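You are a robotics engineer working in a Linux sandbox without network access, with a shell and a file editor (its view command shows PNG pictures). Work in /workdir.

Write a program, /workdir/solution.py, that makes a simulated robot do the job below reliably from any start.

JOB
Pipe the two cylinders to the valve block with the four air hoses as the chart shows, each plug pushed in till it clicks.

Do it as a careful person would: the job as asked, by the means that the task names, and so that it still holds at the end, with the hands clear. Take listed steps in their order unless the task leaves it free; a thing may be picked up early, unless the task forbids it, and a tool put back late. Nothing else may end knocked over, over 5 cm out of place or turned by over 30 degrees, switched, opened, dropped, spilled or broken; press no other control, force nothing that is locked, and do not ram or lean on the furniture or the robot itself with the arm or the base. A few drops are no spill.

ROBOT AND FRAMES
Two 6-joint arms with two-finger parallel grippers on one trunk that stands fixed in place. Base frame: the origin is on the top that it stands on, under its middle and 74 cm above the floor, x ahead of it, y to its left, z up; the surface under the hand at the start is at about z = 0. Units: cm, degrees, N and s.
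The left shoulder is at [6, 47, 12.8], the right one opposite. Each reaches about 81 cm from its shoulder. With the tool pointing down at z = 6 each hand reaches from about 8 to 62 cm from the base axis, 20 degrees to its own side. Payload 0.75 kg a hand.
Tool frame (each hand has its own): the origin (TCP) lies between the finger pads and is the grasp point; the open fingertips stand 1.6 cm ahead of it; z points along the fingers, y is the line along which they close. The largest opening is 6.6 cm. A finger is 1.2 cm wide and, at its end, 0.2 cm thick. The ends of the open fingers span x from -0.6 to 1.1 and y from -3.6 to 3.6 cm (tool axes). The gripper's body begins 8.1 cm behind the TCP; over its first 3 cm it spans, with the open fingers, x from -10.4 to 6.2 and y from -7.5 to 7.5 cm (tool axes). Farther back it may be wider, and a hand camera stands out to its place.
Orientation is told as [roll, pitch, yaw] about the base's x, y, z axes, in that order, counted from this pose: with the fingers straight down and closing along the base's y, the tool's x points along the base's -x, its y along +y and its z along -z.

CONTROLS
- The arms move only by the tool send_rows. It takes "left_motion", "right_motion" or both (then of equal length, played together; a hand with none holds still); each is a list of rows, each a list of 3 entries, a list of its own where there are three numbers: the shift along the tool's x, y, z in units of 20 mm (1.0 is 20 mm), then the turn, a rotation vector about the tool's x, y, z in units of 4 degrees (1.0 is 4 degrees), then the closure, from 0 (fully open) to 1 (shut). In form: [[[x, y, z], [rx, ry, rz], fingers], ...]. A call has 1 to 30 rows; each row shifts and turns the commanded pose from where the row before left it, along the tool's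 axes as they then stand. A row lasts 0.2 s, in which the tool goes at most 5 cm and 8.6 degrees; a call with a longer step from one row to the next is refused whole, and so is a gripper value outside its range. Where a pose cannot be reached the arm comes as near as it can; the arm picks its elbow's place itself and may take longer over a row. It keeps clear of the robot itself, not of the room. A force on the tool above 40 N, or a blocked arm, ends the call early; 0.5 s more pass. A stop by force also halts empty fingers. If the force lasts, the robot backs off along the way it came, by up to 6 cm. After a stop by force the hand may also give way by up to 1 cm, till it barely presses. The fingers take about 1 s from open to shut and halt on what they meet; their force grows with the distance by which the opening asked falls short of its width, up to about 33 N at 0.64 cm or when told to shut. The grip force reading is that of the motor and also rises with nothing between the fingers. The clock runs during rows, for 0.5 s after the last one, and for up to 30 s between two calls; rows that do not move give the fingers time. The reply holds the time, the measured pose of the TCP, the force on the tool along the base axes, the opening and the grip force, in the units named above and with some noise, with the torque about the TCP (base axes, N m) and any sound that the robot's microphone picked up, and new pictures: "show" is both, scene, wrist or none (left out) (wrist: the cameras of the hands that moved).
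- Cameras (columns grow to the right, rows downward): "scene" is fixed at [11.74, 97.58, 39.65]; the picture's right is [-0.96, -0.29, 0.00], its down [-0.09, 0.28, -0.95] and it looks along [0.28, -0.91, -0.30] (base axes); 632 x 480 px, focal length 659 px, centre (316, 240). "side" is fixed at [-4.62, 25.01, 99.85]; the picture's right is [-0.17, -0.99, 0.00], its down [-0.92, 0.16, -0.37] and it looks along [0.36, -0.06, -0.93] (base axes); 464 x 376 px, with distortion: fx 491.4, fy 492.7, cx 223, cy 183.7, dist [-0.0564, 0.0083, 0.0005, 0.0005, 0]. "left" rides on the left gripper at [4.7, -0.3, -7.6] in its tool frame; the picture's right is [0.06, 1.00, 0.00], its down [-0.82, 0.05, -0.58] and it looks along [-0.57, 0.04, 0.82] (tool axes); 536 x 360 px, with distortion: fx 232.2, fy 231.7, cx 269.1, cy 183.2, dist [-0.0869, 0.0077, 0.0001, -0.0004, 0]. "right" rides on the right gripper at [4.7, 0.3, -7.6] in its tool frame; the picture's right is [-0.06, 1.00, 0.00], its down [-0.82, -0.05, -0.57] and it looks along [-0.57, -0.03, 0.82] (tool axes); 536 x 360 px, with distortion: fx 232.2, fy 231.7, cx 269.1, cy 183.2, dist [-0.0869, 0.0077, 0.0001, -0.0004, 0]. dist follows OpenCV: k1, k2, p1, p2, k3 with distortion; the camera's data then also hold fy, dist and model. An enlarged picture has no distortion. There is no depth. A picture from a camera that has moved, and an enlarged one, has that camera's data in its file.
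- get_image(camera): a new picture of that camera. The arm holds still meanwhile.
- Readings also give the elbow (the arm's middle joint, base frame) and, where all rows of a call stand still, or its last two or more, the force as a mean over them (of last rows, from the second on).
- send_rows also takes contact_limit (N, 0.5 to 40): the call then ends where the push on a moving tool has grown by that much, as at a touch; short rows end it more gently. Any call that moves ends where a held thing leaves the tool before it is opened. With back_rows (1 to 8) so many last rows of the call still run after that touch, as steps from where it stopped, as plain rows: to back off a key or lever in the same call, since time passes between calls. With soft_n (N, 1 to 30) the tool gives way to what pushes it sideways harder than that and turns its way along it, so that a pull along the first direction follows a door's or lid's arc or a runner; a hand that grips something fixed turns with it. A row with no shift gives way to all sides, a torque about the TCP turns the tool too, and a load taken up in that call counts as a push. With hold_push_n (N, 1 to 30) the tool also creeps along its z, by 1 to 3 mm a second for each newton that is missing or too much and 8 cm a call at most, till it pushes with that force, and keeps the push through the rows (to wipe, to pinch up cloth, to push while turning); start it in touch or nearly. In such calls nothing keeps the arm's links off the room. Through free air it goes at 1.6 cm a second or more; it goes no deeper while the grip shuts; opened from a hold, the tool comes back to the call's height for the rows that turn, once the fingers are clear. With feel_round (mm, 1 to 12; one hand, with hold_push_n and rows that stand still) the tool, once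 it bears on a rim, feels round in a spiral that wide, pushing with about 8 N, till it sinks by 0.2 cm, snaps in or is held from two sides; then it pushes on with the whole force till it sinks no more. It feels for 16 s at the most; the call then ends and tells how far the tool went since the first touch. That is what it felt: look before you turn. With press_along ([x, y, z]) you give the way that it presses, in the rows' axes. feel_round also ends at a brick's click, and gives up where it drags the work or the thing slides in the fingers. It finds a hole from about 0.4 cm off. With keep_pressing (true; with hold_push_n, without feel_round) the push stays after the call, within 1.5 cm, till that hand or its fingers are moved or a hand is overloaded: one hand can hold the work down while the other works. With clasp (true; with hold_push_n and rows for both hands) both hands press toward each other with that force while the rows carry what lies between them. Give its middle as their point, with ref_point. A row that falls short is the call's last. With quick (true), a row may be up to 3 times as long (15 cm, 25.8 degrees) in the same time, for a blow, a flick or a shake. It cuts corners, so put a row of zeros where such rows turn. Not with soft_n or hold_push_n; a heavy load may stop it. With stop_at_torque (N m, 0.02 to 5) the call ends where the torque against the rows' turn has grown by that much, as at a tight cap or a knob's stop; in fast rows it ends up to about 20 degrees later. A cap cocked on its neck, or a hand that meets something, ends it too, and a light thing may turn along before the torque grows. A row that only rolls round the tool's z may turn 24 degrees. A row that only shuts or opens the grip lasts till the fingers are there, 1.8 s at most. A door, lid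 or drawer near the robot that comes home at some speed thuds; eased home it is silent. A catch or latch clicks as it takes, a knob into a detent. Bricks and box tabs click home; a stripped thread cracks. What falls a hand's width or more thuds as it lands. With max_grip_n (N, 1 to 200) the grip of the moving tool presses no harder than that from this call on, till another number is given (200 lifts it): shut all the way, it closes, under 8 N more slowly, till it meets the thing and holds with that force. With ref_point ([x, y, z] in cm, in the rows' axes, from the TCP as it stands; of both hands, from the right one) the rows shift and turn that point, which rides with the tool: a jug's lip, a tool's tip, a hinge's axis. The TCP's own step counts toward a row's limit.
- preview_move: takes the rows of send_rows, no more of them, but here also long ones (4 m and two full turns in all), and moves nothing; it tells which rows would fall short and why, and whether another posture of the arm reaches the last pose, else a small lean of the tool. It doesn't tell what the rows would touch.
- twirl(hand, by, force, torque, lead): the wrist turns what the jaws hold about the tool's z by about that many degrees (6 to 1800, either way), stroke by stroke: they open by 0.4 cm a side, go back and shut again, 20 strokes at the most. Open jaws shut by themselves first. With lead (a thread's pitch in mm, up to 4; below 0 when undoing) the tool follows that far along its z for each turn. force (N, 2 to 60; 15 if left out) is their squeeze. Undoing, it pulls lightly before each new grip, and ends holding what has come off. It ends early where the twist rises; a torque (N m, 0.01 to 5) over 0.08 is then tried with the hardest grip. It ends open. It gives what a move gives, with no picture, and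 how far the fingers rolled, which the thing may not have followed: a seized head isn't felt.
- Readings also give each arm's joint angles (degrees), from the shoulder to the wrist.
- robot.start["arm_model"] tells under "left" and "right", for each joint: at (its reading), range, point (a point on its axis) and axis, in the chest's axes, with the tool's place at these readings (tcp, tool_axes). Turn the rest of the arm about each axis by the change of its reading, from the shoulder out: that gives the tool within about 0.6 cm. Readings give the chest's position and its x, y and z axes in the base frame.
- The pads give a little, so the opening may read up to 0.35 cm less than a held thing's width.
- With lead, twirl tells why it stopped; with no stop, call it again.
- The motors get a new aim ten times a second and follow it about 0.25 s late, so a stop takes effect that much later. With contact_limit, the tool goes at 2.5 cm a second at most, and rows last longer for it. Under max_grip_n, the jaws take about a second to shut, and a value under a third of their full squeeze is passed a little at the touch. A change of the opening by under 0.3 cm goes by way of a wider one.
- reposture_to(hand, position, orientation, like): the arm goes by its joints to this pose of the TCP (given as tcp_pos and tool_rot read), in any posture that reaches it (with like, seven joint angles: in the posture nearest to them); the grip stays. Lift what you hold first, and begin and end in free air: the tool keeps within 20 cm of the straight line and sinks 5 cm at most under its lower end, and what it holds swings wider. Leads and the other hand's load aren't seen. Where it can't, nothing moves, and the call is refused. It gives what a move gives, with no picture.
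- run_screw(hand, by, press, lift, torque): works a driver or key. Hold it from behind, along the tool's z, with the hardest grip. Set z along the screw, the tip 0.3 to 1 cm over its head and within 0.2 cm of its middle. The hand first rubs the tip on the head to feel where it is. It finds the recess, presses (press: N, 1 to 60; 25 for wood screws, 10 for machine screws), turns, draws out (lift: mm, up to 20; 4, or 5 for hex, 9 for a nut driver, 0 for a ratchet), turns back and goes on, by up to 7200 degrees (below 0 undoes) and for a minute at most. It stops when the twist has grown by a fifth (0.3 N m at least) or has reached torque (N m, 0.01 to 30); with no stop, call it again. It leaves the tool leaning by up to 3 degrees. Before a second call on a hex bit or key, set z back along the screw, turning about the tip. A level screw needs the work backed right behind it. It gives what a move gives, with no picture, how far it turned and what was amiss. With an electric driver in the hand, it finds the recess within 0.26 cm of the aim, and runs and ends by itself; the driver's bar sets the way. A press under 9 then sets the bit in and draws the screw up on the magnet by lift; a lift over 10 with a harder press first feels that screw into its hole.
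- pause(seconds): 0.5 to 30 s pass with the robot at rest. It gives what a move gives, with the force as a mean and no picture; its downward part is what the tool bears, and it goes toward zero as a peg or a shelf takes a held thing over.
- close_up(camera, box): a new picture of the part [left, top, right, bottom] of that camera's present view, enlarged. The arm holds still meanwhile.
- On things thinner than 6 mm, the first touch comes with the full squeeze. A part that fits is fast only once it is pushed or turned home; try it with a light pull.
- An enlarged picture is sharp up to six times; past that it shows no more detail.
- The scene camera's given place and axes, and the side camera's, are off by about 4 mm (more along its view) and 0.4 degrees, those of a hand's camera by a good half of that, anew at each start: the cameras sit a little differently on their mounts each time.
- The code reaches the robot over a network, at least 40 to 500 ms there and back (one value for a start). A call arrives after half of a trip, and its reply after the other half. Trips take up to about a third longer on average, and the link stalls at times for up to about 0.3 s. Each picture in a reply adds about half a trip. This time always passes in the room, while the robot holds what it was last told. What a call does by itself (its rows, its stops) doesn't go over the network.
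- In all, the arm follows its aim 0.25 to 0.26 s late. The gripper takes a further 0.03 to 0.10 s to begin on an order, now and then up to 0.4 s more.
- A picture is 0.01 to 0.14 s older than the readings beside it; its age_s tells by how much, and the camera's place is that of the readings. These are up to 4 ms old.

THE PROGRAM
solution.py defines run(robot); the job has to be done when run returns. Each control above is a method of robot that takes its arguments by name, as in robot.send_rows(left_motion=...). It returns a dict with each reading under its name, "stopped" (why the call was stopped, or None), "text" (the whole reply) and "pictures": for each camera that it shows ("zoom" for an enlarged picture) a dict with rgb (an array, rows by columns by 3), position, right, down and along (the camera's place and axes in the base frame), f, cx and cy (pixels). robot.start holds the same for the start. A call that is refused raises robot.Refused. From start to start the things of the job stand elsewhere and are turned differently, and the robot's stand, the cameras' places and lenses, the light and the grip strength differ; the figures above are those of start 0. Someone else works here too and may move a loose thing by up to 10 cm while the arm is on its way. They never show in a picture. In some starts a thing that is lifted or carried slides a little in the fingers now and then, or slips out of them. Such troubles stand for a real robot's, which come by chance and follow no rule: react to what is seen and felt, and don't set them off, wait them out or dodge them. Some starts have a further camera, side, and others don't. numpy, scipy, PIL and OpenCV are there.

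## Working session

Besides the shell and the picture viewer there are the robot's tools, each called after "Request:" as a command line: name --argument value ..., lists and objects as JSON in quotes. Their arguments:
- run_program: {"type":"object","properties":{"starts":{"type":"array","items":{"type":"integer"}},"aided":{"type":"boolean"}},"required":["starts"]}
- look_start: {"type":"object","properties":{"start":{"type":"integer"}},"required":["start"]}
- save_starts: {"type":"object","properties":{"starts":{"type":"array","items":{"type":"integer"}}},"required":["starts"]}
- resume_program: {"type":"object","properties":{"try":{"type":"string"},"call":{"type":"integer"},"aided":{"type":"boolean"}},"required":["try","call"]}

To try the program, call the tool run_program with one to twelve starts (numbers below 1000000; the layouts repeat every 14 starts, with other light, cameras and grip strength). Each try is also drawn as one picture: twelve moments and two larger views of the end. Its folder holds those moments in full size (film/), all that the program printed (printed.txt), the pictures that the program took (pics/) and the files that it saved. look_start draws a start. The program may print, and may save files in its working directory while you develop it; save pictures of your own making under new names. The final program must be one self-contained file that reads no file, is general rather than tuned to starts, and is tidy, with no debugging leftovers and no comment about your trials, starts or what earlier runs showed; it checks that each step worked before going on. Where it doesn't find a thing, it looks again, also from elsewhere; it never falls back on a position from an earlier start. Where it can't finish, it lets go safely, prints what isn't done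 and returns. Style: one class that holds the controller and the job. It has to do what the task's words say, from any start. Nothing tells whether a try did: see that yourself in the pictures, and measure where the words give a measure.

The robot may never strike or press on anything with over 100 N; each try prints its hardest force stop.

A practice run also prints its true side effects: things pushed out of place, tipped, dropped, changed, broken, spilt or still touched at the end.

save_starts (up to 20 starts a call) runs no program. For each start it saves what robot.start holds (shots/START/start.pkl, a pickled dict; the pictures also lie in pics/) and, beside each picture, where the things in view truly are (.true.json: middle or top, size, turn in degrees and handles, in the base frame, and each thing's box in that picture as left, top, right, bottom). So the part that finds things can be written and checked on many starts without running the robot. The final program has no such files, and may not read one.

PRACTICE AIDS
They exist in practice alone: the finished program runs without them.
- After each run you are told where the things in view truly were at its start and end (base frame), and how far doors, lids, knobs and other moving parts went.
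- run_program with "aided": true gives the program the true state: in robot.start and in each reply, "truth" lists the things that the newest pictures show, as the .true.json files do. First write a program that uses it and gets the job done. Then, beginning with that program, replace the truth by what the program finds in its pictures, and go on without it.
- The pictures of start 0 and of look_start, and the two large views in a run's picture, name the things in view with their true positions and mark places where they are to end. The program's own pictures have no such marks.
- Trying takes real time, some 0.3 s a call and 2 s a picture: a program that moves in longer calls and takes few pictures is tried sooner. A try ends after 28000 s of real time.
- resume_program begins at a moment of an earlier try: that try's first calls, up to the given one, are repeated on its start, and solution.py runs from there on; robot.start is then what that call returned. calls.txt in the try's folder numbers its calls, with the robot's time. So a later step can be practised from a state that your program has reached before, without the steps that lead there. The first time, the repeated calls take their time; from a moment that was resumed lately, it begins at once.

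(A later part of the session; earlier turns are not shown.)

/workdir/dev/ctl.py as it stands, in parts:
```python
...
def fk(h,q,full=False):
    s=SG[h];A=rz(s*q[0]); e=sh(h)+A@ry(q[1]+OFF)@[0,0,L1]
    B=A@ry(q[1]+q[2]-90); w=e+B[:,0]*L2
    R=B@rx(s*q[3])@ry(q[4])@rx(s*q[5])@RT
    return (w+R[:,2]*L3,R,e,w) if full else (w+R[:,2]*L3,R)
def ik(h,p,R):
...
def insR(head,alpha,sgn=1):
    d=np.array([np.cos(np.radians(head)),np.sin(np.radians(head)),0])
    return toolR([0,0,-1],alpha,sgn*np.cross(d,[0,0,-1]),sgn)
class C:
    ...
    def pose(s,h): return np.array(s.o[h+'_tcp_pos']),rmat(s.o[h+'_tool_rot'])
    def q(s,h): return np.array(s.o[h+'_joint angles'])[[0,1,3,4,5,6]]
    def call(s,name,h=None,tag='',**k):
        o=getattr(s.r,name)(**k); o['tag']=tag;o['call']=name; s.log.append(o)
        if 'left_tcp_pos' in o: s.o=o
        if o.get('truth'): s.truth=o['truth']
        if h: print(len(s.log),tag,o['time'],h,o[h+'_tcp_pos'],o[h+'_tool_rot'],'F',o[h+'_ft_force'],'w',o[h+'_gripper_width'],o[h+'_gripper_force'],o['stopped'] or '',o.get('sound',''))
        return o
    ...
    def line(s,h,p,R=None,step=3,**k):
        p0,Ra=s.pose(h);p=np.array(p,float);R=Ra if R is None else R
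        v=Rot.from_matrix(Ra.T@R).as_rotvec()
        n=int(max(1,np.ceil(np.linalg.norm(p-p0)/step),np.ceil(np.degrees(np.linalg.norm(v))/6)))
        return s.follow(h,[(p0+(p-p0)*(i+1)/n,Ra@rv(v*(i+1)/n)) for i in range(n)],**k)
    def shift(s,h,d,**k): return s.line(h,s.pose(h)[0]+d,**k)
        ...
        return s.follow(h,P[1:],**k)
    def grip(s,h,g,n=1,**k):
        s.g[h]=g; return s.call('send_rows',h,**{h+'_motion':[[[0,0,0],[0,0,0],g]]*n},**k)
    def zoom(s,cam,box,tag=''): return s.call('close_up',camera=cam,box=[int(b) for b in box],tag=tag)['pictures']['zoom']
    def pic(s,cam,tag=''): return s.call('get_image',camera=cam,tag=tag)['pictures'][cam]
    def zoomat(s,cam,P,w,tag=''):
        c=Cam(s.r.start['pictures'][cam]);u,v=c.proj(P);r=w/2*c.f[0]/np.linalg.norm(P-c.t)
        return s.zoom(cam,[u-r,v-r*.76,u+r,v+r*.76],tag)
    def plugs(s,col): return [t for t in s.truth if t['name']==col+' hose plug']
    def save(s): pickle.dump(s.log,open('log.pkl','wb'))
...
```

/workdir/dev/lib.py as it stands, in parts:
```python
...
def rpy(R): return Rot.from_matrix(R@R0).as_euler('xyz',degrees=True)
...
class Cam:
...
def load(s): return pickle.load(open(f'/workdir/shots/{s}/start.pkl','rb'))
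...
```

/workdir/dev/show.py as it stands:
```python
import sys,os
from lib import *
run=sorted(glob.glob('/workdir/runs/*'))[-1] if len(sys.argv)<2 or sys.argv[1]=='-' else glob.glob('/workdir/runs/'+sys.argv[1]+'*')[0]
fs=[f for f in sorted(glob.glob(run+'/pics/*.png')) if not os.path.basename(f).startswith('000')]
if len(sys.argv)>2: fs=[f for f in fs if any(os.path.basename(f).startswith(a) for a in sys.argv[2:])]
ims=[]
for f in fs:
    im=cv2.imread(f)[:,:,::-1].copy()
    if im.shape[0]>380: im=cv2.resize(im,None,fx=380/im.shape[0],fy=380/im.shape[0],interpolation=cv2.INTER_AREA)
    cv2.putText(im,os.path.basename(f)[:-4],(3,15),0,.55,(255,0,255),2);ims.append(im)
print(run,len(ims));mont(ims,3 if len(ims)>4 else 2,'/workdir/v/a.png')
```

View /workdir/v/a.png

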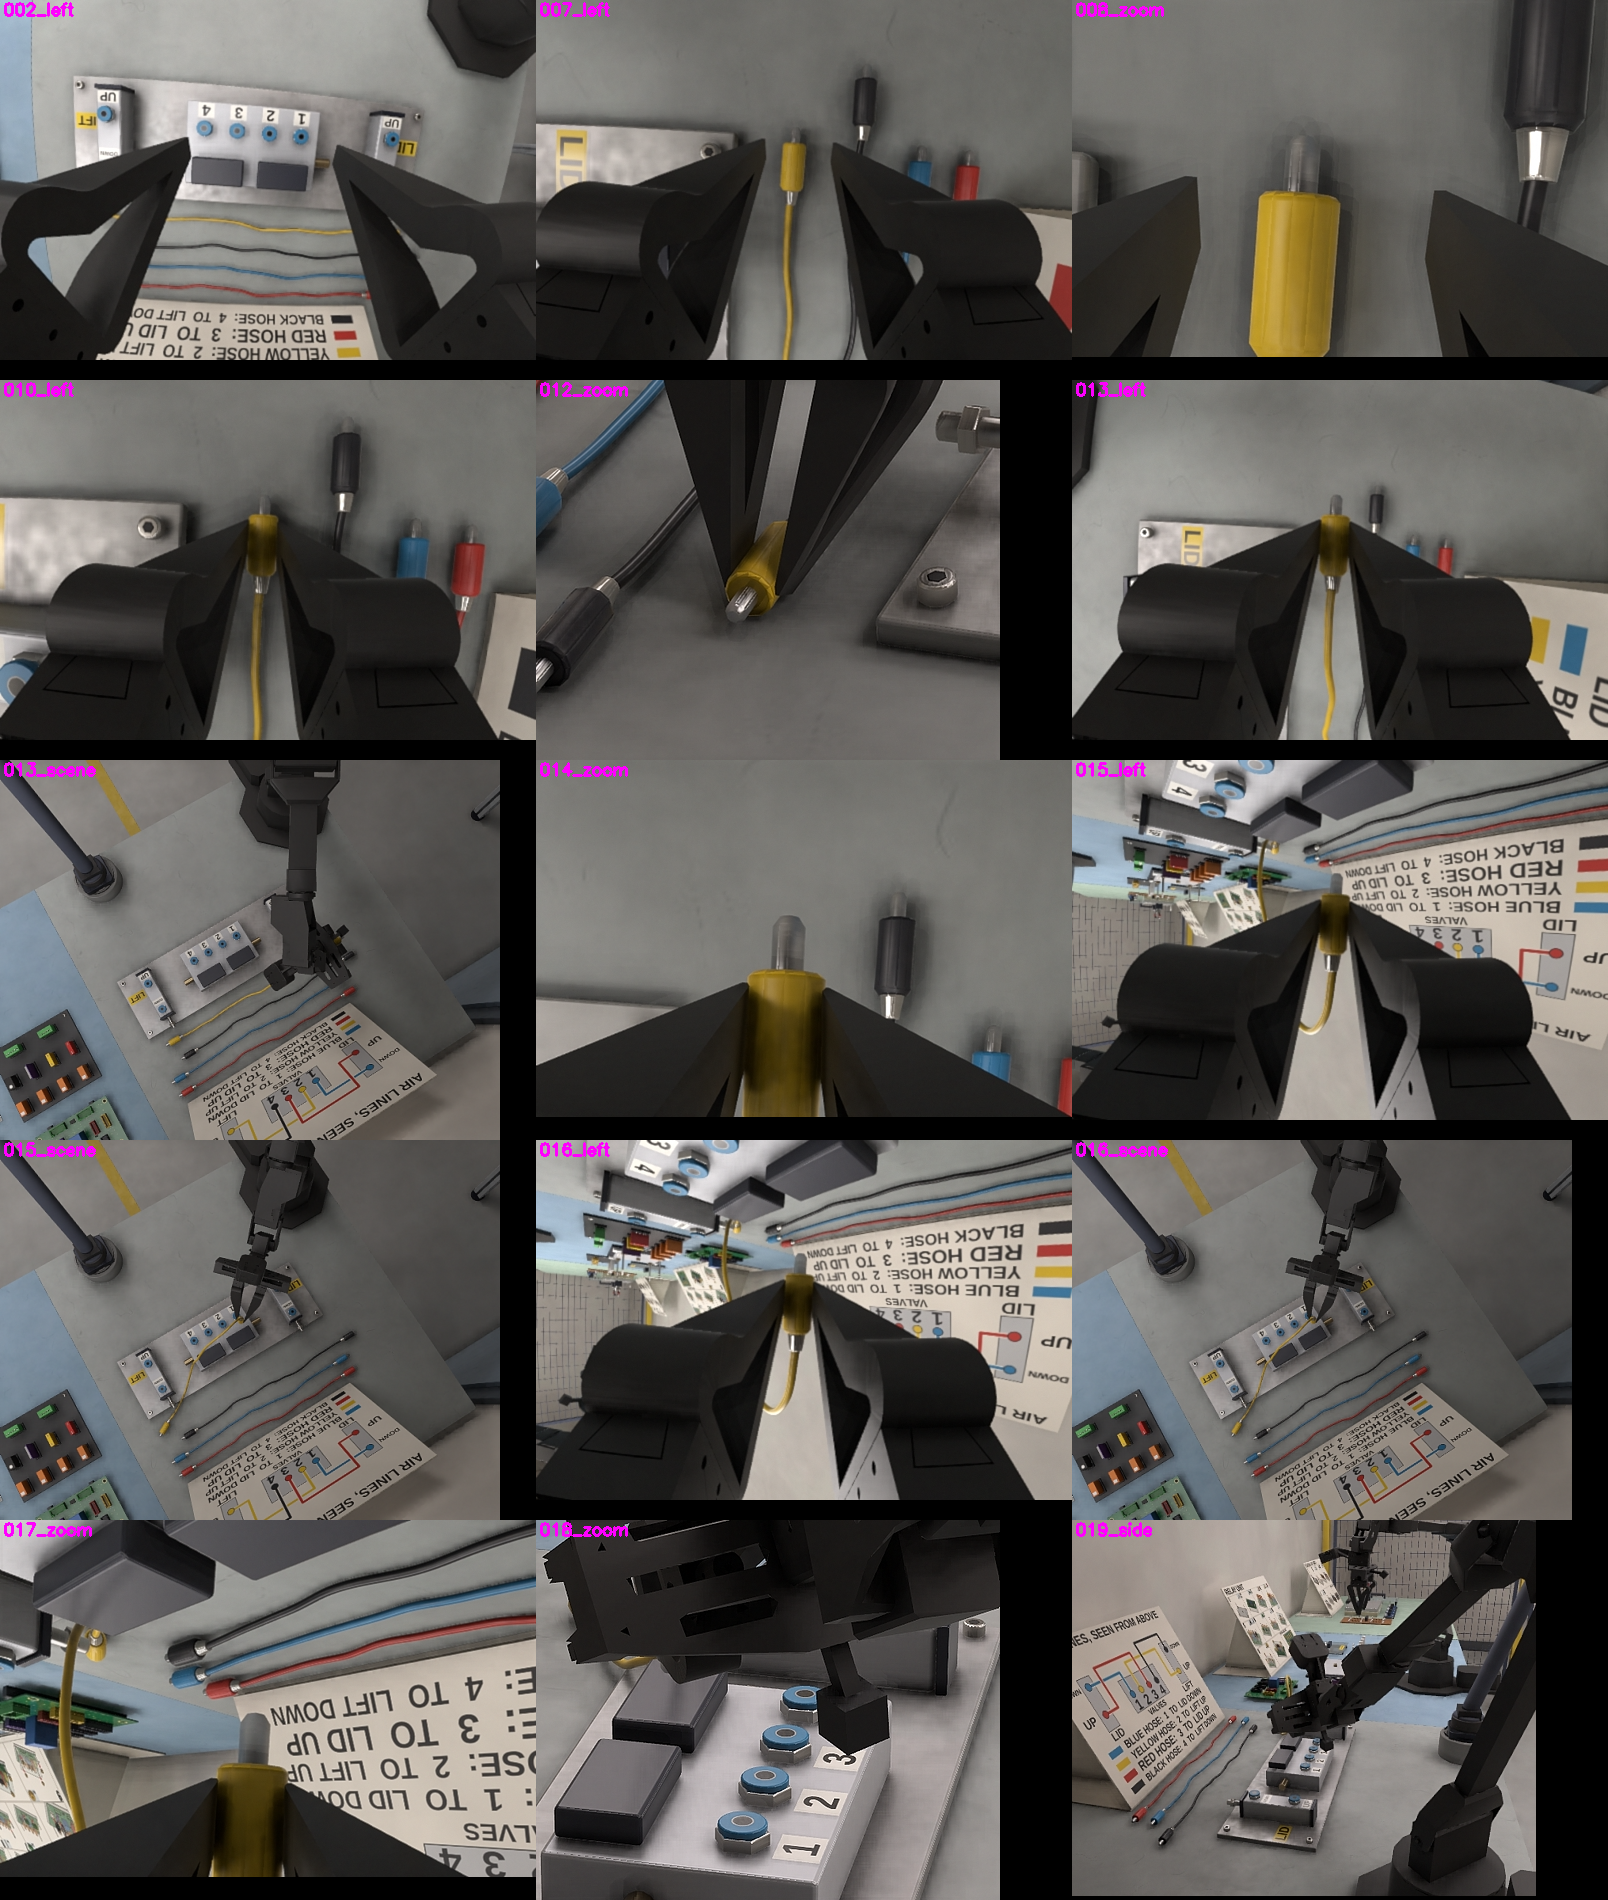

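```bash
cd /workdir/dev; python3 -c "
import pickle
L=pickle.load(open('../runs/003_start7/log.pkl','rb'))
for i in (6,7,11,12): print([l for l in L[i]['text'].split('\n') if not l.startswith(('right','chest'))],L[i]['stopped'])
"
```

```text
['time: 14.7', 'left_tcp_pos: [41.19, 35.77, 1.46]', 'left_tool_rot: [0.4, 30.1, -90.3]', 'left_ft_force: [-1.0, -0.1, -0.5]', 'left_wrist_torque: [-0.08, -0.11, -0.07]', 'left_gripper_width: 3.01', 'left_gripper_force: 0.1', 'left_joint angles: [31.3, 24.2, 0.0, 105.1, -27.6, 69.4, -45.0]', 'left_elbow: [21.25, 37.73, 37.52]', "left joints allow a turn about the tool's z of: [130.0, -220.0]", "stopped in row 11 (left hand): the force on the tool changed by as much as was asked; the commanded pose now lies on the row's line, as far along as the tool got"] stopped in row 11 (left hand): the force on the tool changed by as much as was asked; the commanded pose now lies on the row's line, as far along as the tool got
['time: 16.0', 'left_tcp_pos: [41.12, 35.79, 1.48]', 'left_tool_rot: [0.2, 30.2, -90.4]', 'left_ft_force: [-1.4, -0.2, -0.1]', 'left_mean force: [-0.6, 0.56, -0.4]', 'left_wrist_torque: [-0.1, -0.13, -0.07]', 'left_gripper_width: 1.16', 'left_gripper_force: 22.6', 'left_joint angles: [31.3, 24.2, 0.0, 105.0, -27.5, 69.6, -45.1]', 'left_elbow: [21.25, 37.73, 37.52]', "left joints allow a turn about the tool's z of: [130.0, -220.0]"] None
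['time: 23.2', 'left_tcp_pos: [30.33, 21.05, 12.65]', 'left_tool_rot: [-0.7, -59.4, -46.7]', 'left_ft_force: [3.6, -3.4, -2.2]', 'left_wrist_torque: [-0.08, -0.11, -0.02]', 'left_gripper_width: 1.16', 'left_gripper_force: 23.0', 'left_joint angles: [46.3, -18.1, 0.0, 150.8, 175.2, 12.0, -175.5]', 'left_elbow: [3.32, 49.91, 43.21]', 'left hand out of reach, approached as far as the arm can: row 20 (row 20: joint 4, 6 at its end (1 is at the shoulder); short by 0.3 cm and 1.0 degrees)', "left joints allow a turn about the tool's z of: [0.0, -350.0]"] None
['time: 24.3', 'left_tcp_pos: [30.32, 21.08, 12.62]', 'left_tool_rot: [-1.1, -59.3, -46.2]', 'left_ft_force: [2.1, -1.6, -1.3]', 'left_wrist_torque: [-0.06, -0.04, 0.04]', 'left_gripper_width: 1.16', 'left_gripper_force: 22.9', 'left_joint angles: [46.3, -18.1, 0.0, 150.8, 175.5, 12.0, -175.5]', 'left_elbow: [3.32, 49.91, 43.21]', 'left hand out of reach, approached as far as the arm can: row 1 (row 1: joint 4, 6 at its end (1 is at the shoulder); short by 1.4 cm and 5.0 degrees)', "left joints allow a turn about the tool's z of: [0.0, -350.0]"] None
```

```bash
cd /workdir; cat >> dev/ctl.py <<'E'
E
python3 - <<'E'
s=open('/workdir/dev/ctl.py').read()
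s=s.replace("    def grip(s","""    def repo(s,h,q,**k):
        p,R=fk(h,q)
        return s.call('reposture_to',h,hand=h,position=list(map(float,p)),orientation=list(map(float,rpy(R))),like=[float(v) for v in (q[0],q[1],0,q[2],q[3],q[4],q[5])],**k)
    def txt(s): print('     ',[l for l in s.log[-1]['text'].split('\\n') if not l.startswith(('right','chest','time','left_tcp','left_tool','left_grip','left_ft','left_elb','left joints'))])
    def grip(s""")
open('/workdir/dev/ctl.py','w').write(s)
E
cd dev; python3 - <<'E'
from ctl import *
for port in ([28.4,16.8],[18.4,16.8],[27.6,31.4],[17.6,31.4],[24,31.4],[27.6,-1.4],[34,-1.4]):
  print(port)
  for hd in range(-120,61,20):
    R=insR(hd,60);print('  ',hd,[q.round().astype(int).tolist() for q in ik('left',np.array(port+[6.5])-R[:,2]*1.2,R)])
E
```

```text
[28.4, 16.8]
   -120 [[24, 18, 121, 65, 71, -136], [24, 18, 121, -115, -71, 44]]
   -100 [[25, 9, 135, 83, 57, -138], [25, 9, 135, -97, -57, 42]]
   -80 [[32, 2, 146, 110, 43, -145], [32, 2, 146, -70, -43, 35]]
   -60 [[47, -3, 153, 158, 31, -168], [47, -3, 153, -22, -31, 12]]
   -40 [[66, -2, 151, -138, 34, 157], [66, -2, 151, 42, -34, -23]]
   -20 [[78, 4, 143, -99, 48, 142], [78, 4, 143, 81, -48, -38]]
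   0 [[82, 12, 130, -76, 62, 137], [82, 12, 130, 104, -62, -43]]
   20 [[82, 21, 116, -61, 76, 136], [82, 21, 116, 119, -76, -44]]
   40 [[79, 29, 101, -49, 90, 137], [79, 29, 101, 131, -90, -43]]
   60 [[74, 37, 86, -40, 104, 141], [74, 37, 86, 140, -104, -39]]
[18.4, 16.8]
   -120 [[34, 6, 140, 75, 64, -142], [34, 6, 140, -105, -64, 38]]
   -100 [[38, -2, 152, 97, 50, -145], [38, -2, 152, -83, -50, 35]]
   -80 [[53, -10, 161, 138, 36, -158], [53, -10, 161, -42, -36, 22]]
   -60 [[77, -11, 162, -152, 33, 165], [77, -11, 162, 28, -33, -15]]
   -40 [[95, -4, 155, -104, 47, 146], [95, -4, 155, 76, -47, -34]]
   -20 [[101, 4, 143, -79, 61, 142], [101, 4, 143, 101, -61, -38]]
   0 [[101, 13, 130, -63, 73, 141], [101, 13, 130, 117, -73, -39]]
   20 [[98, 21, 116, -50, 85, 142], [98, 21, 116, 130, -85, -38]]
   40 [[92, 28, 103, -40, 97, 146], [92, 28, 103, 140, -97, -34]]
   60 [[86, 34, 91, -31, 107, 151]]
[27.6, 31.4]
   -120 [[-1, 13, 130, 49, 83, -148], [-1, 13, 130, -131, -83, 32]]
   -100 [[-6, 5, 142, 61, 73, -147], [-6, 5, 142, -119, -73, 33]]
   -80 [[-8, -4, 155, 76, 63, -146], [-8, -4, 155, -104, -63, 34]]
   -60 [[-1, -15, 166, 99, 50, -146], [-1, -15, 166, -81, -50, 34]]
   -40 [[27, -26, 173, 156, 29, -165], [27, -26, 173, -24, -29, 15]]
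   -20 [[65, -20, 170, -114, 42, 148], [65, -20, 170, 66, -42, -32]]
   0 [[78, -9, 160, -84, 58, 146], [78, -9, 160, 96, -58, -34]]
   20 [[79, 1, 147, -66, 69, 146], [79, 1, 147, 114, -69, -34]]
   40 [[75, 10, 135, -53, 79, 147], [75, 10, 135, 127, -79, -33]]
   60 [[68, 17, 123, -43, 88, 149], [68, 17, 123, 137, -88, -31]]
[17.6, 31.4]
   -120 [[-1, -1, 150, 49, 78, -153], [-1, -1, 150, -131, -78, 27]]
   -100 [[-9, -10, 161, 59, 73, -152], [-9, -10, 161, -121, -73, 28]]
   -80 [[-16, -25, 173, 68, 68, -145], [-16, -25, 173, -112, -68, 35]]
   -60 []
   -40 []
   -20 [[121, -19, 169, -65, 69, 149], [121, -19, 169, 115, -69, -31]]
   0 [[113, -7, 158, -56, 74, 152], [113, -7, 158, 124, -74, -28]]
   20 [[104, 2, 147, -46, 80, 154], [104, 2, 147, 134, -80, -26]]
   40 [[95, 8, 137, -38, 87, 156], [95, 8, 137, 142, -87, -24]]
   60 [[86, 14, 128, -29, 93, 159], [86, 14, 128, 151, -93, -21]]
[24, 31.4]
   -120 [[-1, 8, 137, 49, 81, -150], [-1, 8, 137, -131, -81, 30]]
   -100 [[-7, 0, 149, 61, 72, -149], [-7, 0, 149, -119, -72, 31]]
   -80 [[-9, -10, 161, 75, 64, -148], [-9, -10, 161, -105, -64, 32]]
   -60 [[-2, -24, 173, 96, 50, -143], [-2, -24, 173, -84, -50, 37]]
   -40 []
   -20 [[85, -23, 172, -94, 52, 143], [85, -23, 172, 86, -52, -37]]
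   0 [[91, -9, 160, -73, 65, 148], [91, -9, 160, 107, -65, -32]]
   20 [[88, 1, 148, -59, 73, 149], [88, 1, 148, 121, -73, -31]]
   40 [[82, 9, 136, -48, 82, 150], [82, 9, 136, 132, -82, -30]]
   60 [[74, 15, 125, -38, 90, 153], [74, 15, 125, 142, -90, -27]]
[27.6, -1.4]
   -120 [[47, 32, 95, 73, 60, -118], [47, 32, 95, -107, -60, 62]]
   -100 [[51, 24, 110, 93, 41, -124], [51, 24, 110, -87, -41, 56]]
   -80 [[59, 19, 119, 130, 24, -143], [59, 19, 119, -50, -24, 37]]
   -60 [[69, 18, 120, -156, 20, 162], [69, 18, 120, 24, -20, -18]]
   -40 [[78, 21, 114, -104, 34, 129], [78, 21, 114, 76, -34, -51]]
   -20 [[84, 28, 102, -80, 52, 120], [84, 28, 102, 100, -52, -60]]
   0 [[86, 38, 84, -65, 72, 117], [86, 38, 84, 115, -72, -63]]
   20 [[85, 50, 61, -57, 92, 115], [85, 50, 61, 123, -92, -65]]
   40 []
   60 []
[34, -1.4]
   -120 [[41, 39, 81, 68, 67, -113], [41, 39, 81, -112, -67, 67]]
   -100 [[44, 30, 99, 83, 46, -117], [44, 30, 99, -97, -46, 63]]
   -80 [[51, 24, 110, 111, 27, -129], [51, 24, 110, -69, -27, 51]]
   -60 [[60, 22, 114, 0, -16, 0]]
   -40 [[69, 24, 110, -111, 27, 129], [69, 24, 110, 69, -27, -51]]
   -20 [[76, 30, 99, -83, 46, 117], [76, 30, 99, 97, -46, -63]]
   0 [[79, 39, 82, -68, 66, 113], [79, 39, 82, 112, -66, -67]]
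   20 [[79, 52, 57, -59, 88, 110], [79, 52, 57, 121, -88, -70]]
   40 []
   60 []
```

```bash
cd /workdir; cat > solution.py <<'E'
import sys; sys.path.insert(0,'/workdir/dev')
from ctl import *
def run(robot):
    c=C(robot);h='left'
    try:
        R=insR(0,60)
        c.repo(h,ik(h,np.array([28.4,16.8,13])-R[:,2]*1.2,R)[0]);c.txt();print(c.plugs('yellow'))
        c.line(h,np.array([28.4,16.8,8.5])-R[:,2]*1.2,R)
        c.line(h,np.array([28.4,16.8,7.9])-R[:,2]*1.2,R,show='both');print(c.plugs('yellow'))
        c.zoom(h,[210,50,330,170])
        c.zoomat('side',np.array([28,16.8,6]),12)
        c.zoomat('scene',np.array([28,16.8,6]),12)
        c.pic('side')
    finally: c.save()
E
```

```text
(no output)
```

Request:
resume_program --try "003_start7" --call 10 --aided true

```text
start 7: the program crashed; ended at 23 s after 4 calls; force stops 0; side effects: al yellow hose a is still touched; picture: runs/004_start7/film.png
truly, at the start (base frame, cm): blue air hose middle [48.4, 15.0, 0.3]; blue hose plug middle [48.5, 36.0, 0.6], turned -180.0 degrees; blue hose plug middle [48.5, -6.0, 0.6], turned 0.0 degrees; yellow air hose middle [41.0, 15.4, 0.3]; yellow hose plug middle [41.0, 36.4, 0.6], turned 0.0 degrees; yellow hose plug middle [40.8, -5.6, 0.6], turned 180.0 degrees; red air hose middle [51.8, 15.0, 0.3]; red hose plug middle [51.7, 36.0, 0.6], turned 0.0 degrees; red hose plug middle [51.7, -6.0, 0.6], turned 180.0 degrees; black air hose middle [44.9, 19.3, 0.3]; black hose plug middle [44.8, 40.3, 0.7], turned -180.0 degrees; black hose plug middle [45.1, -1.7, 0.7], turned 0.0 degrees; red fuse middle [30.8, -22.8, 1.9], turned -90.0 degrees; plug-in relay middle [36.8, -22.8, 2.0], turned -90.0 degrees; terminal plug middle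 [24.8, -26.0, 1.7], turned -90.0 degrees; yellow fuse middle [30.8, -27.6, 1.9], turned -90.0 degrees
truly, at the end (base frame, cm): blue air hose middle [48.4, 15.0, 0.3]; blue hose plug middle [48.5, 36.0, 0.6], turned -180.0 degrees; blue hose plug middle [48.5, -6.0, 0.6], turned 0.0 degrees; yellow air hose middle [38.5, 10.8, 7.4]; yellow hose plug middle [28.4, 16.8, 8.0], turned 6.0 degrees; yellow hose plug middle [40.6, -4.9, 0.7], turned -15.0 degrees; red air hose middle [51.8, 15.0, 0.3]; red hose plug middle [51.7, 36.0, 0.6], turned 0.0 degrees; red hose plug middle [51.7, -6.0, 0.6], turned 180.0 degrees; black air hose middle [44.9, 19.3, 0.3]; black hose plug middle [44.8, 40.3, 0.7], turned -180.0 degrees; black hose plug middle [45.1, -1.7, 0.7], turned 0.0 degrees; terminal plug middle [24.8, -26.0, 1.7], turned -90.0 degrees; terminal plug middle [24.8, -34.0, 1.7], turned -90.0 degrees; logic card middle [30.8, -32.4, 2.3], turned -90.0 degrees; yellow fuse middle [30.8, -27.6, 1.9], turned -90.0 degrees
1  20.8 left [27.34, 17.21, 13.01] [1.0, -59.2, -0.9] F [-0.2, 4.8, 0.0] w 1.18 23.1  
      ['left_wrist_torque: [-0.08, 0.13, -0.1]', 'left_joint angles: [82.0, 2.4, 0.0, 127.6, -69.4, 65.3, 122.7]']
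[{'name': 'yellow hose plug', 'centre': [28.4, 17.2, 12.5], 'size': [1.3, 1.3, 4.4], 'yaw': 6.0, 'tilt': 2, 'foot_top_z': [10.3, 14.7]}, {'name': 'yellow hose plug', 'centre': [40.5, -4.8, 0.7], 'size': [1.3, 1.3, 4.4], 'yaw': -15.0, 'tilt': 90, 'foot_top_z': [-0.2, 1.5]}]
2  21.9 left [27.6, 16.55, 9.61] [-0.7, -60.6, 1.4] F [0.2, -0.8, 1.7] w 1.18 23.1  
3  22.8 left [27.36, 16.83, 8.53] [0.2, -60.1, -0.4] F [-0.8, -0.7, 2.5] w 1.18 22.4  
[{'name': 'yellow hose plug', 'centre': [28.5, 16.8, 8.1], 'size': [1.3, 1.3, 4.4], 'yaw': 6.0, 'tilt': 3, 'foot_top_z': [5.8, 10.3]}, {'name': 'yellow hose plug', 'centre': [40.6, -4.9, 0.7], 'size': [1.3, 1.3, 4.4], 'yaw': -15.0, 'tilt': 90, 'foot_top_z': [-0.3, 1.6]}]
Traceback (most recent call last):
  File "solution.py", line 11, in run
    c.zoomat('side',np.array([28,16.8,6]),12)
    ~~~~~~~~^^^^^^^^^^^^^^^^^^^^^^^^^^^^^^^^^
  File "/workdir/dev/ctl.py", line 83, in zoomat
    c=Cam(s.r.start['pictures'][cam]);u,v=c.proj(P);r=w/2*c.f[0]/np.linalg.norm(P-c.t)
          ~~~~~~~~~~~~~~~~~~~~~^^^^^
KeyError: 'side'
```

```bash
cd /workdir/dev; python3 show.py
```

```text
/workdir/runs/004_start7 5
```

View /workdir/v/a.png

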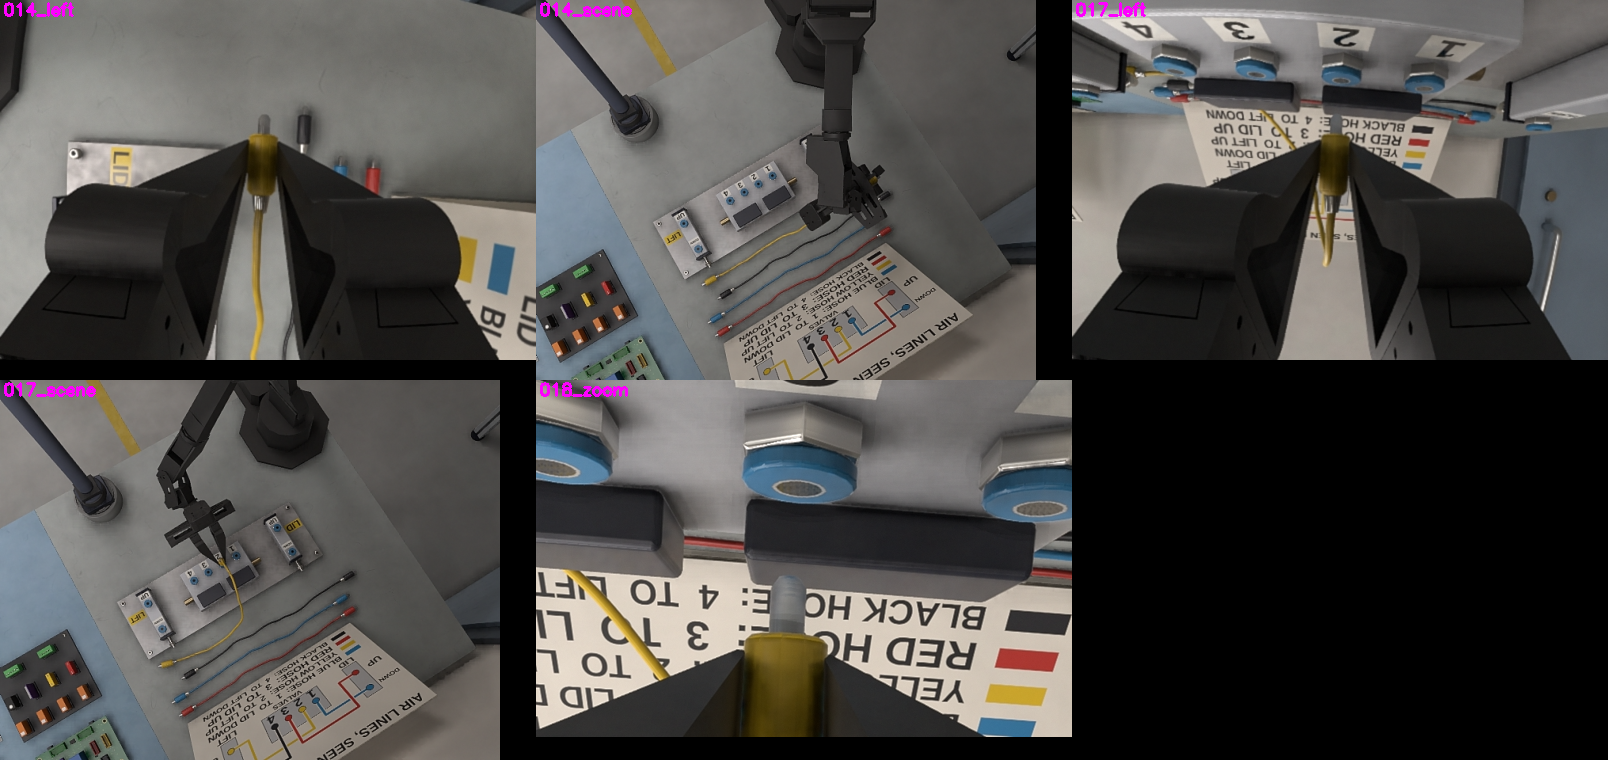

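```bash
cd /workdir; python3 - <<'E'
s=open('/workdir/dev/ctl.py').read()
s=s.replace("c=Cam(s.r.start['pictures'][cam])","c=Cam(load(s.start)['pictures'][cam])")
open('/workdir/dev/ctl.py','w').write(s)
E
cat > solution.py <<'E'
import sys; sys.path.insert(0,'/workdir/dev')
from ctl import *
def run(robot):
    c=C(robot);h='left';c.start=7
    try:
        c.shift(h,[0,0,-.7],step=.3)
        c.zoom(h,[230,70,310,150]);print(c.plugs('yellow'))
        c.zoomat('side',np.array([28,16.8,6]),10)
        for i in range(9):
            c.shift(h,[0,0,-.35],step=.2,show='wrist' if i%3==2 else 'none');c.txt()
            if i%3==2: print(c.plugs('yellow')[:1]);c.zoomat('side',np.array([28,16.8,6]),10)
    finally: c.save()
E
```

```text
(no output)
```

Request:
resume_program --try "004_start7" --call 13 --aided true

```text
start 7: the program ran to its end; ended at 36 s after 15 calls; force stops 0; side effects: al yellow hose a is still touched; picture: runs/005_start7/film.png
truly, at the start (base frame, cm): blue air hose middle [48.4, 15.0, 0.3]; blue hose plug middle [48.5, 36.0, 0.6], turned -180.0 degrees; blue hose plug middle [48.5, -6.0, 0.6], turned 0.0 degrees; yellow air hose middle [41.0, 15.4, 0.3]; yellow hose plug middle [41.0, 36.4, 0.6], turned 0.0 degrees; yellow hose plug middle [40.8, -5.6, 0.6], turned 180.0 degrees; red air hose middle [51.8, 15.0, 0.3]; red hose plug middle [51.7, 36.0, 0.6], turned 0.0 degrees; red hose plug middle [51.7, -6.0, 0.6], turned 180.0 degrees; black air hose middle [44.9, 19.3, 0.3]; black hose plug middle [44.8, 40.3, 0.7], turned -180.0 degrees; black hose plug middle [45.1, -1.7, 0.7], turned 0.0 degrees; red fuse middle [30.8, -22.8, 1.9], turned -90.0 degrees; plug-in relay middle [36.8, -22.8, 2.0],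 turned -90.0 degrees; terminal plug middle [24.8, -26.0, 1.7], turned -90.0 degrees; yellow fuse middle [30.8, -27.6, 1.9], turned -90.0 degrees
truly, at the end (base frame, cm): blue air hose middle [48.4, 15.0, 0.3]; blue hose plug middle [48.5, 36.0, 0.6], turned -180.0 degrees; blue hose plug middle [48.5, -6.0, 0.6], turned 0.0 degrees; yellow air hose middle [40.7, 11.0, 5.4]; yellow hose plug middle [29.0, 16.8, 6.2], turned -3.0 degrees; yellow hose plug middle [40.7, -5.0, 0.7], turned -22.0 degrees; red air hose middle [51.8, 15.0, 0.3]; red hose plug middle [51.7, 36.0, 0.6], turned 0.0 degrees; red hose plug middle [51.7, -6.0, 0.6], turned 180.0 degrees; black air hose middle [44.9, 19.3, 0.3]; black hose plug middle [44.8, 40.3, 0.7], turned -180.0 degrees; black hose plug middle [45.1, -1.7, 0.7], turned 0.0 degrees; terminal plug middle [24.8, -26.0, 1.7], turned -90.0 degrees; terminal plug middle [24.8, -34.0, 1.7], turned -90.0 degrees; logic card middle [30.8, -32.4, 2.3], turned -90.0 degrees; yellow fuse middle [30.8, -27.6, 1.9], turned -90.0 degrees
{'name': 'yellow hose plug', 'centre': [28.4, 16.8, 7.4], 'size': [1.3, 1.3, 4.4], 'yaw': 6.0, 'tilt': 3, 'foot_top_z': [5.2, 9.6]}, {'name': 'yellow hose plug', 'centre': [40.6, -4.9, 0.7], 'size': [1.3, 1.3, 4.4], 'yaw': -15.0, 'tilt': 90, 'foot_top_z': [-0.3, 1.6]}]
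4  26.0 left [27.28, 16.77, 7.44] [0.2, -60.1, -0.7] F [-0.6, -0.8, 2.0] w 1.18 22.9  
      ['left_wrist_torque: [0.06, -0.06, 0.14]', 'left_joint angles: [82.5, 11.5, 0.0, 130.4, -76.0, 62.2, 136.1]']
5  27.1 left [27.27, 16.79, 7.14] [0.3, -60.1, -0.7] F [-1.8, 0.1, 3.6] w 1.18 22.4  
      ['left_wrist_torque: [0.05, -0.02, 0.12]', 'left_joint angles: [82.5, 12.0, 0.0, 130.4, -76.3, 62.1, 136.7]']
6  28.1 left [27.27, 16.77, 7.1] [0.3, -60.5, -0.9] F [-5.2, 5.1, 12.7] w 1.18 22.5  
      ['left_wrist_torque: [0.08, 0.16, 0.05]', 'left_joint angles: [82.6, 12.2, 0.0, 130.6, -76.8, 62.3, 137.2]']
[{'name': 'yellow hose plug', 'centre': [28.4, 16.7, 6.7], 'size': [1.3, 1.3, 4.4], 'yaw': 6.0, 'tilt': 3, 'foot_top_z': [4.5, 8.9]}]
8  29.6 left [27.28, 16.77, 7.1] [0.5, -60.9, -1.2] F [-7.5, 7.6, 18.3] w 1.18 22.7  
      ['left_wrist_torque: [0.14, 0.13, 0.02]', 'left_joint angles: [82.8, 12.5, 0.0, 130.6, -77.1, 62.5, 137.5]']
9  30.7 left [27.34, 16.73, 7.05] [0.6, -61.3, -1.3] F [-7.1, 10.0, 22.3] w 1.19 23.4  
      ['left_wrist_torque: [0.18, 0.11, 0.07]', 'left_joint angles: [82.7, 12.8, 0.0, 130.6, -77.6, 62.7, 138.0]']
10  31.8 left [27.63, 16.75, 6.75] [0.1, -61.7, -0.6] F [-3.1, 6.3, 18.1] w 1.18 23.0  
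      ['left_wrist_torque: [0.14, -0.16, 0.16]', 'left_joint angles: [82.3, 13.6, 0.0, 130.7, -78.5, 62.7, 139.3]']
[{'name': 'yellow hose plug', 'centre': [28.8, 16.7, 6.6], 'size': [1.3, 1.3, 4.4], 'yaw': 2.0, 'tilt': 11, 'foot_top_z': [4.3, 8.9]}]
12  33.3 left [27.72, 16.86, 6.36] [0.4, -61.5, -0.6] F [-2.0, 8.8, 19.6] w 1.18 22.1  
      ['left_wrist_torque: [0.13, -0.06, 0.04]', 'left_joint angles: [82.1, 14.2, 0.0, 130.7, -78.7, 62.5, 139.8]']
13  34.4 left [27.75, 16.87, 6.11] [-0.2, -61.7, 0.1] F [-5.4, 8.8, 23.1] w 1.18 23.3  
      ['left_wrist_torque: [0.19, -0.02, 0.06]', 'left_joint angles: [82.1, 14.7, 0.0, 130.7, -79.1, 62.6, 140.8]']
14  35.5 left [27.75, 16.87, 6.1] [-0.3, -61.9, 0.1] F [-6.9, 11.7, 28.3] w 1.18 23.1  
      ['left_wrist_torque: [0.22, 0.04, 0.03]', 'left_joint angles: [82.1, 14.8, 0.0, 130.8, -79.3, 62.6, 141.1]']
[{'name': 'yellow hose plug', 'centre': [29.0, 16.8, 6.2], 'size': [1.3, 1.3, 4.4], 'yaw': -3.0, 'tilt': 20, 'foot_top_z': [4.0, 8.5]}]
```

```bash
cd /workdir/dev; python3 show.py; cat ../runs/004*/calls.txt | tail -6
```

```text
/workdir/runs/005_start7 10
9 15.6 s close_up
10 17.2 s send_rows
11 20.8 s reposture_to
12 21.9 s send_rows
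13 22.8 s send_rows
14 23.1 s close_up
```

View /workdir/v/a.png

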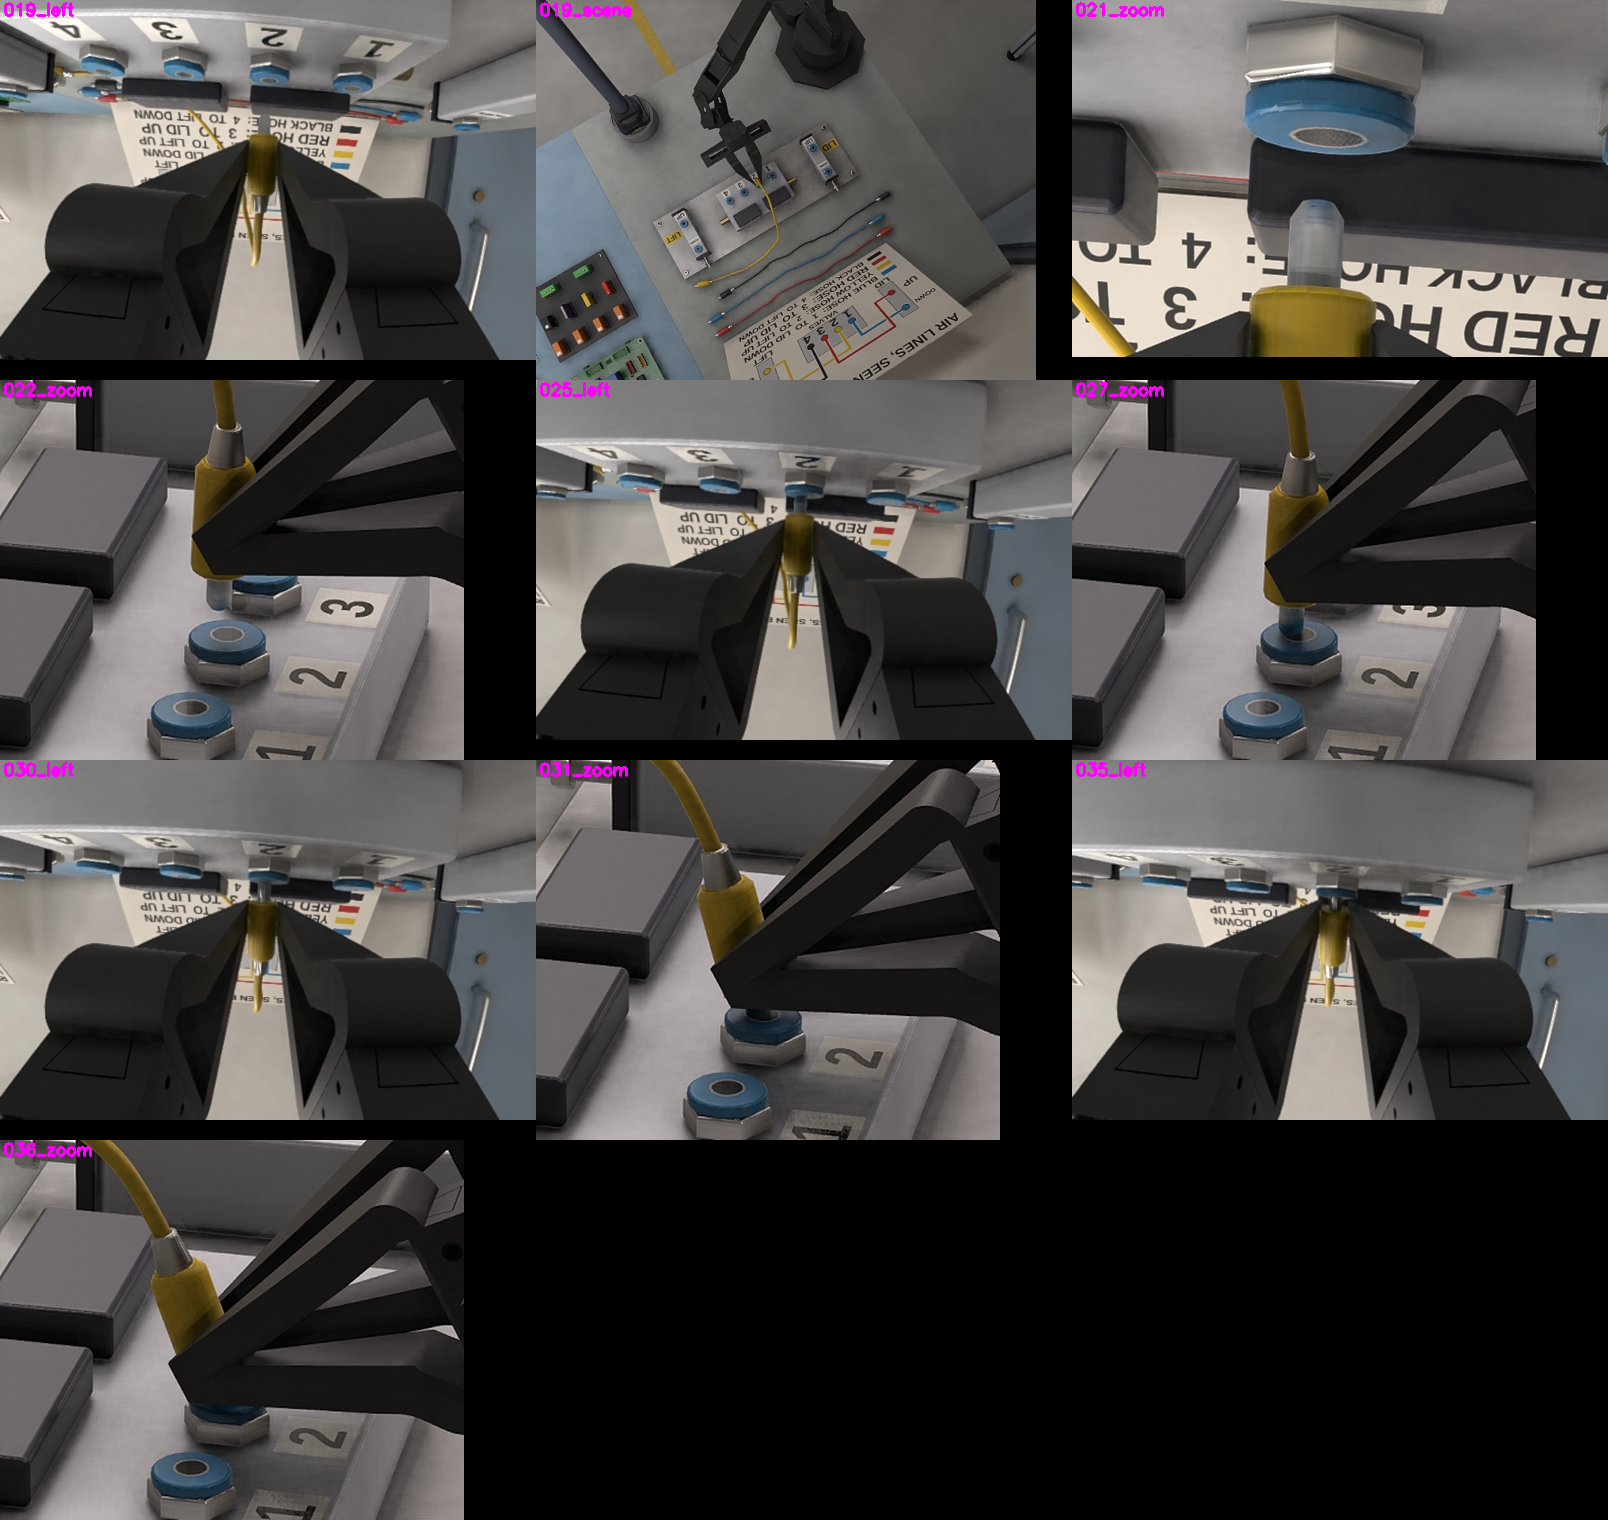

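```bash
cd /workdir; cat > solution.py <<'E'
import sys; sys.path.insert(0,'/workdir/dev')
from ctl import *
def run(robot):
    c=C(robot);h='left';c.start=7
    try:
        c.shift(h,[0,0,-1.1],step=.3)
        ax=c.pose(h)[1].T@[0,0,-1]
        c.call('send_rows',h,left_motion=[[[0,0,0],[0,0,0],1]]*5,hold_push_n=14,feel_round=4,press_along=list(ax),show='wrist');c.txt()
        print(c.plugs('yellow')[:1]);c.zoomat('side',np.array([28,16.8,6]),10);c.zoom(h,[230,80,310,160])
        c.call('send_rows',h,left_motion=[[[0,0,0],[0,0,0],1]]*15,hold_push_n=20,press_along=list(ax),show='wrist');c.txt()
        print(c.plugs('yellow')[:1]);c.zoomat('side',np.array([28,16.8,6]),10)
        for i in range(4):
            c.shift(h,[0,0,.3],step=.2,show='wrist' if i%2 else 'none');c.txt()
        print(c.plugs('yellow')[:1]);c.zoomat('side',np.array([28,16.8,6]),10)
    finally: c.save()
E
```

```text
(no output)
```

Request:
resume_program --try "004_start7" --call 13 --aided true

```text
start 7: the program ran to its end; ended at 40 s after 11 calls; force stops 0; side effects: al yellow hose a is still touched; picture: runs/006_start7/film.png
truly, at the start (base frame, cm): blue air hose middle [48.4, 15.0, 0.3]; blue hose plug middle [48.5, 36.0, 0.6], turned -180.0 degrees; blue hose plug middle [48.5, -6.0, 0.6], turned 0.0 degrees; yellow air hose middle [41.0, 15.4, 0.3]; yellow hose plug middle [41.0, 36.4, 0.6], turned 0.0 degrees; yellow hose plug middle [40.8, -5.6, 0.6], turned 180.0 degrees; red air hose middle [51.8, 15.0, 0.3]; red hose plug middle [51.7, 36.0, 0.6], turned 0.0 degrees; red hose plug middle [51.7, -6.0, 0.6], turned 180.0 degrees; black air hose middle [44.9, 19.3, 0.3]; black hose plug middle [44.8, 40.3, 0.7], turned -180.0 degrees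; black hose plug middle [45.1, -1.7, 0.7], turned 0.0 degrees; red fuse middle [30.8, -22.8, 1.9], turned -90.0 degrees; plug-in relay middle [36.8, -22.8, 2.0], turned -90.0 degrees; terminal plug middle [24.8, -26.0, 1.7], turned -90.0 degrees; yellow fuse middle [30.8, -27.6, 1.9], turned -90.0 degrees
truly, at the end (base frame, cm): blue air hose middle [48.4, 15.0, 0.3]; blue hose plug middle [48.5, 36.0, 0.6], turned -180.0 degrees; blue hose plug middle [48.5, -6.0, 0.6], turned 0.0 degrees; yellow air hose middle [38.9, 11.0, 6.1]; yellow hose plug middle [28.3, 16.8, 5.8], turned 4.0 degrees; yellow hose plug middle [40.6, -4.9, 0.7], turned -16.0 degrees; red air hose middle [51.8, 15.0, 0.3]; red hose plug middle [51.7, 36.0, 0.6], turned 0.0 degrees; red hose plug middle [51.7, -6.0, 0.6], turned 180.0 degrees; black air hose middle [44.9, 19.3, 0.3]; black hose plug middle [44.8, 40.3, 0.7], turned -180.0 degrees; black hose plug middle [45.1, -1.7, 0.7], turned 0.0 degrees; terminal plug middle [24.8, -26.0, 1.7], turned -90.0 degrees; terminal plug middle [24.8, -34.0, 1.7], turned -90.0 degrees; logic card middle [30.8, -32.4, 2.3], turned -90.0 degrees; yellow fuse middle [30.8, -27.6, 1.9], turned -90.0 degrees
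1  24.5 left [27.28, 16.81, 7.41] [0.2, -60.1, -0.5] F [0.3, -1.3, 1.9] w 1.18 22.8  
2  30.7 left [27.11, 16.89, 6.26] [0.1, -61.0, -1.0] F [0.7, 0.9, 0.6] w 1.18 23.1 stopped in row 5 (left hand): it sank and bears again, or is held from two sides; the commanded pose is now the measured one 
      ['left_mean force: [-3.15, 2.28, 9.51]', 'left_wrist_torque: [-0.03, 0.01, -0.04]', 'left_joint angles: [83.0, 13.7, 0.0, 131.4, -78.3, 62.2, 140.1]', 'the left tool went since the first touch: [-0.17, 0.1, -0.85]', 'heard: snap', 'stopped in row 5 (left hand): it sank and bears again, or is held from two sides; the commanded pose is now the measured one']
[{'name': 'yellow hose plug', 'centre': [28.3, 16.8, 5.8], 'size': [1.3, 1.3, 4.4], 'yaw': 4.0, 'tilt': 2, 'foot_top_z': [3.6, 8.0]}]
5  35.1 left [27.16, 16.89, 6.18] [-0.5, -62.1, -0.2] F [-8.5, 10.4, 21.1] w 1.19 22.9  
      ['left_mean force: [-8.34, 9.66, 19.65]', 'left_wrist_torque: [0.22, -0.02, 0.11]', 'left_joint angles: [83.3, 14.4, 0.0, 131.4, -79.2, 63.1, 141.6]']
[{'name': 'yellow hose plug', 'centre': [28.3, 16.8, 5.8], 'size': [1.3, 1.3, 4.4], 'yaw': 4.0, 'tilt': 1, 'foot_top_z': [3.6, 8.0]}]
7  36.5 left [27.16, 16.89, 6.18] [-0.4, -62.1, -0.3] F [-7.8, 6.8, 18.1] w 1.19 23.7  
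      ['left_wrist_torque: [0.21, -0.11, 0.15]', 'left_joint angles: [83.3, 14.4, 0.0, 131.4, -79.2, 63.1, 141.6]']
8  37.6 left [27.17, 16.89, 6.19] [0.0, -61.9, -0.9] F [-4.7, 2.6, 9.6] w 1.19 22.7  
      ['left_wrist_torque: [0.16, -0.24, 0.12]', 'left_joint angles: [83.2, 14.3, 0.0, 131.4, -79.1, 62.9, 141.1]']
9  38.8 left [27.18, 16.89, 6.19] [0.2, -61.7, -1.1] F [-3.0, 1.3, 7.1] w 1.19 22.5  
      ['left_wrist_torque: [0.14, -0.25, 0.09]', 'left_joint angles: [83.1, 14.2, 0.0, 131.4, -79.0, 62.7, 140.8]']
10  39.9 left [27.18, 16.9, 6.2] [0.5, -61.5, -1.5] F [0.9, -0.7, 2.2] w 1.18 23.0  
      ['left_wrist_torque: [0.04, -0.26, 0.01]', 'left_joint angles: [83.0, 14.1, 0.0, 131.4, -78.8, 62.5, 140.4]']
[{'name': 'yellow hose plug', 'centre': [28.3, 16.8, 5.8], 'size': [1.3, 1.3, 4.4], 'yaw': 4.0, 'tilt': 1, 'foot_top_z': [3.6, 8.0]}]
```

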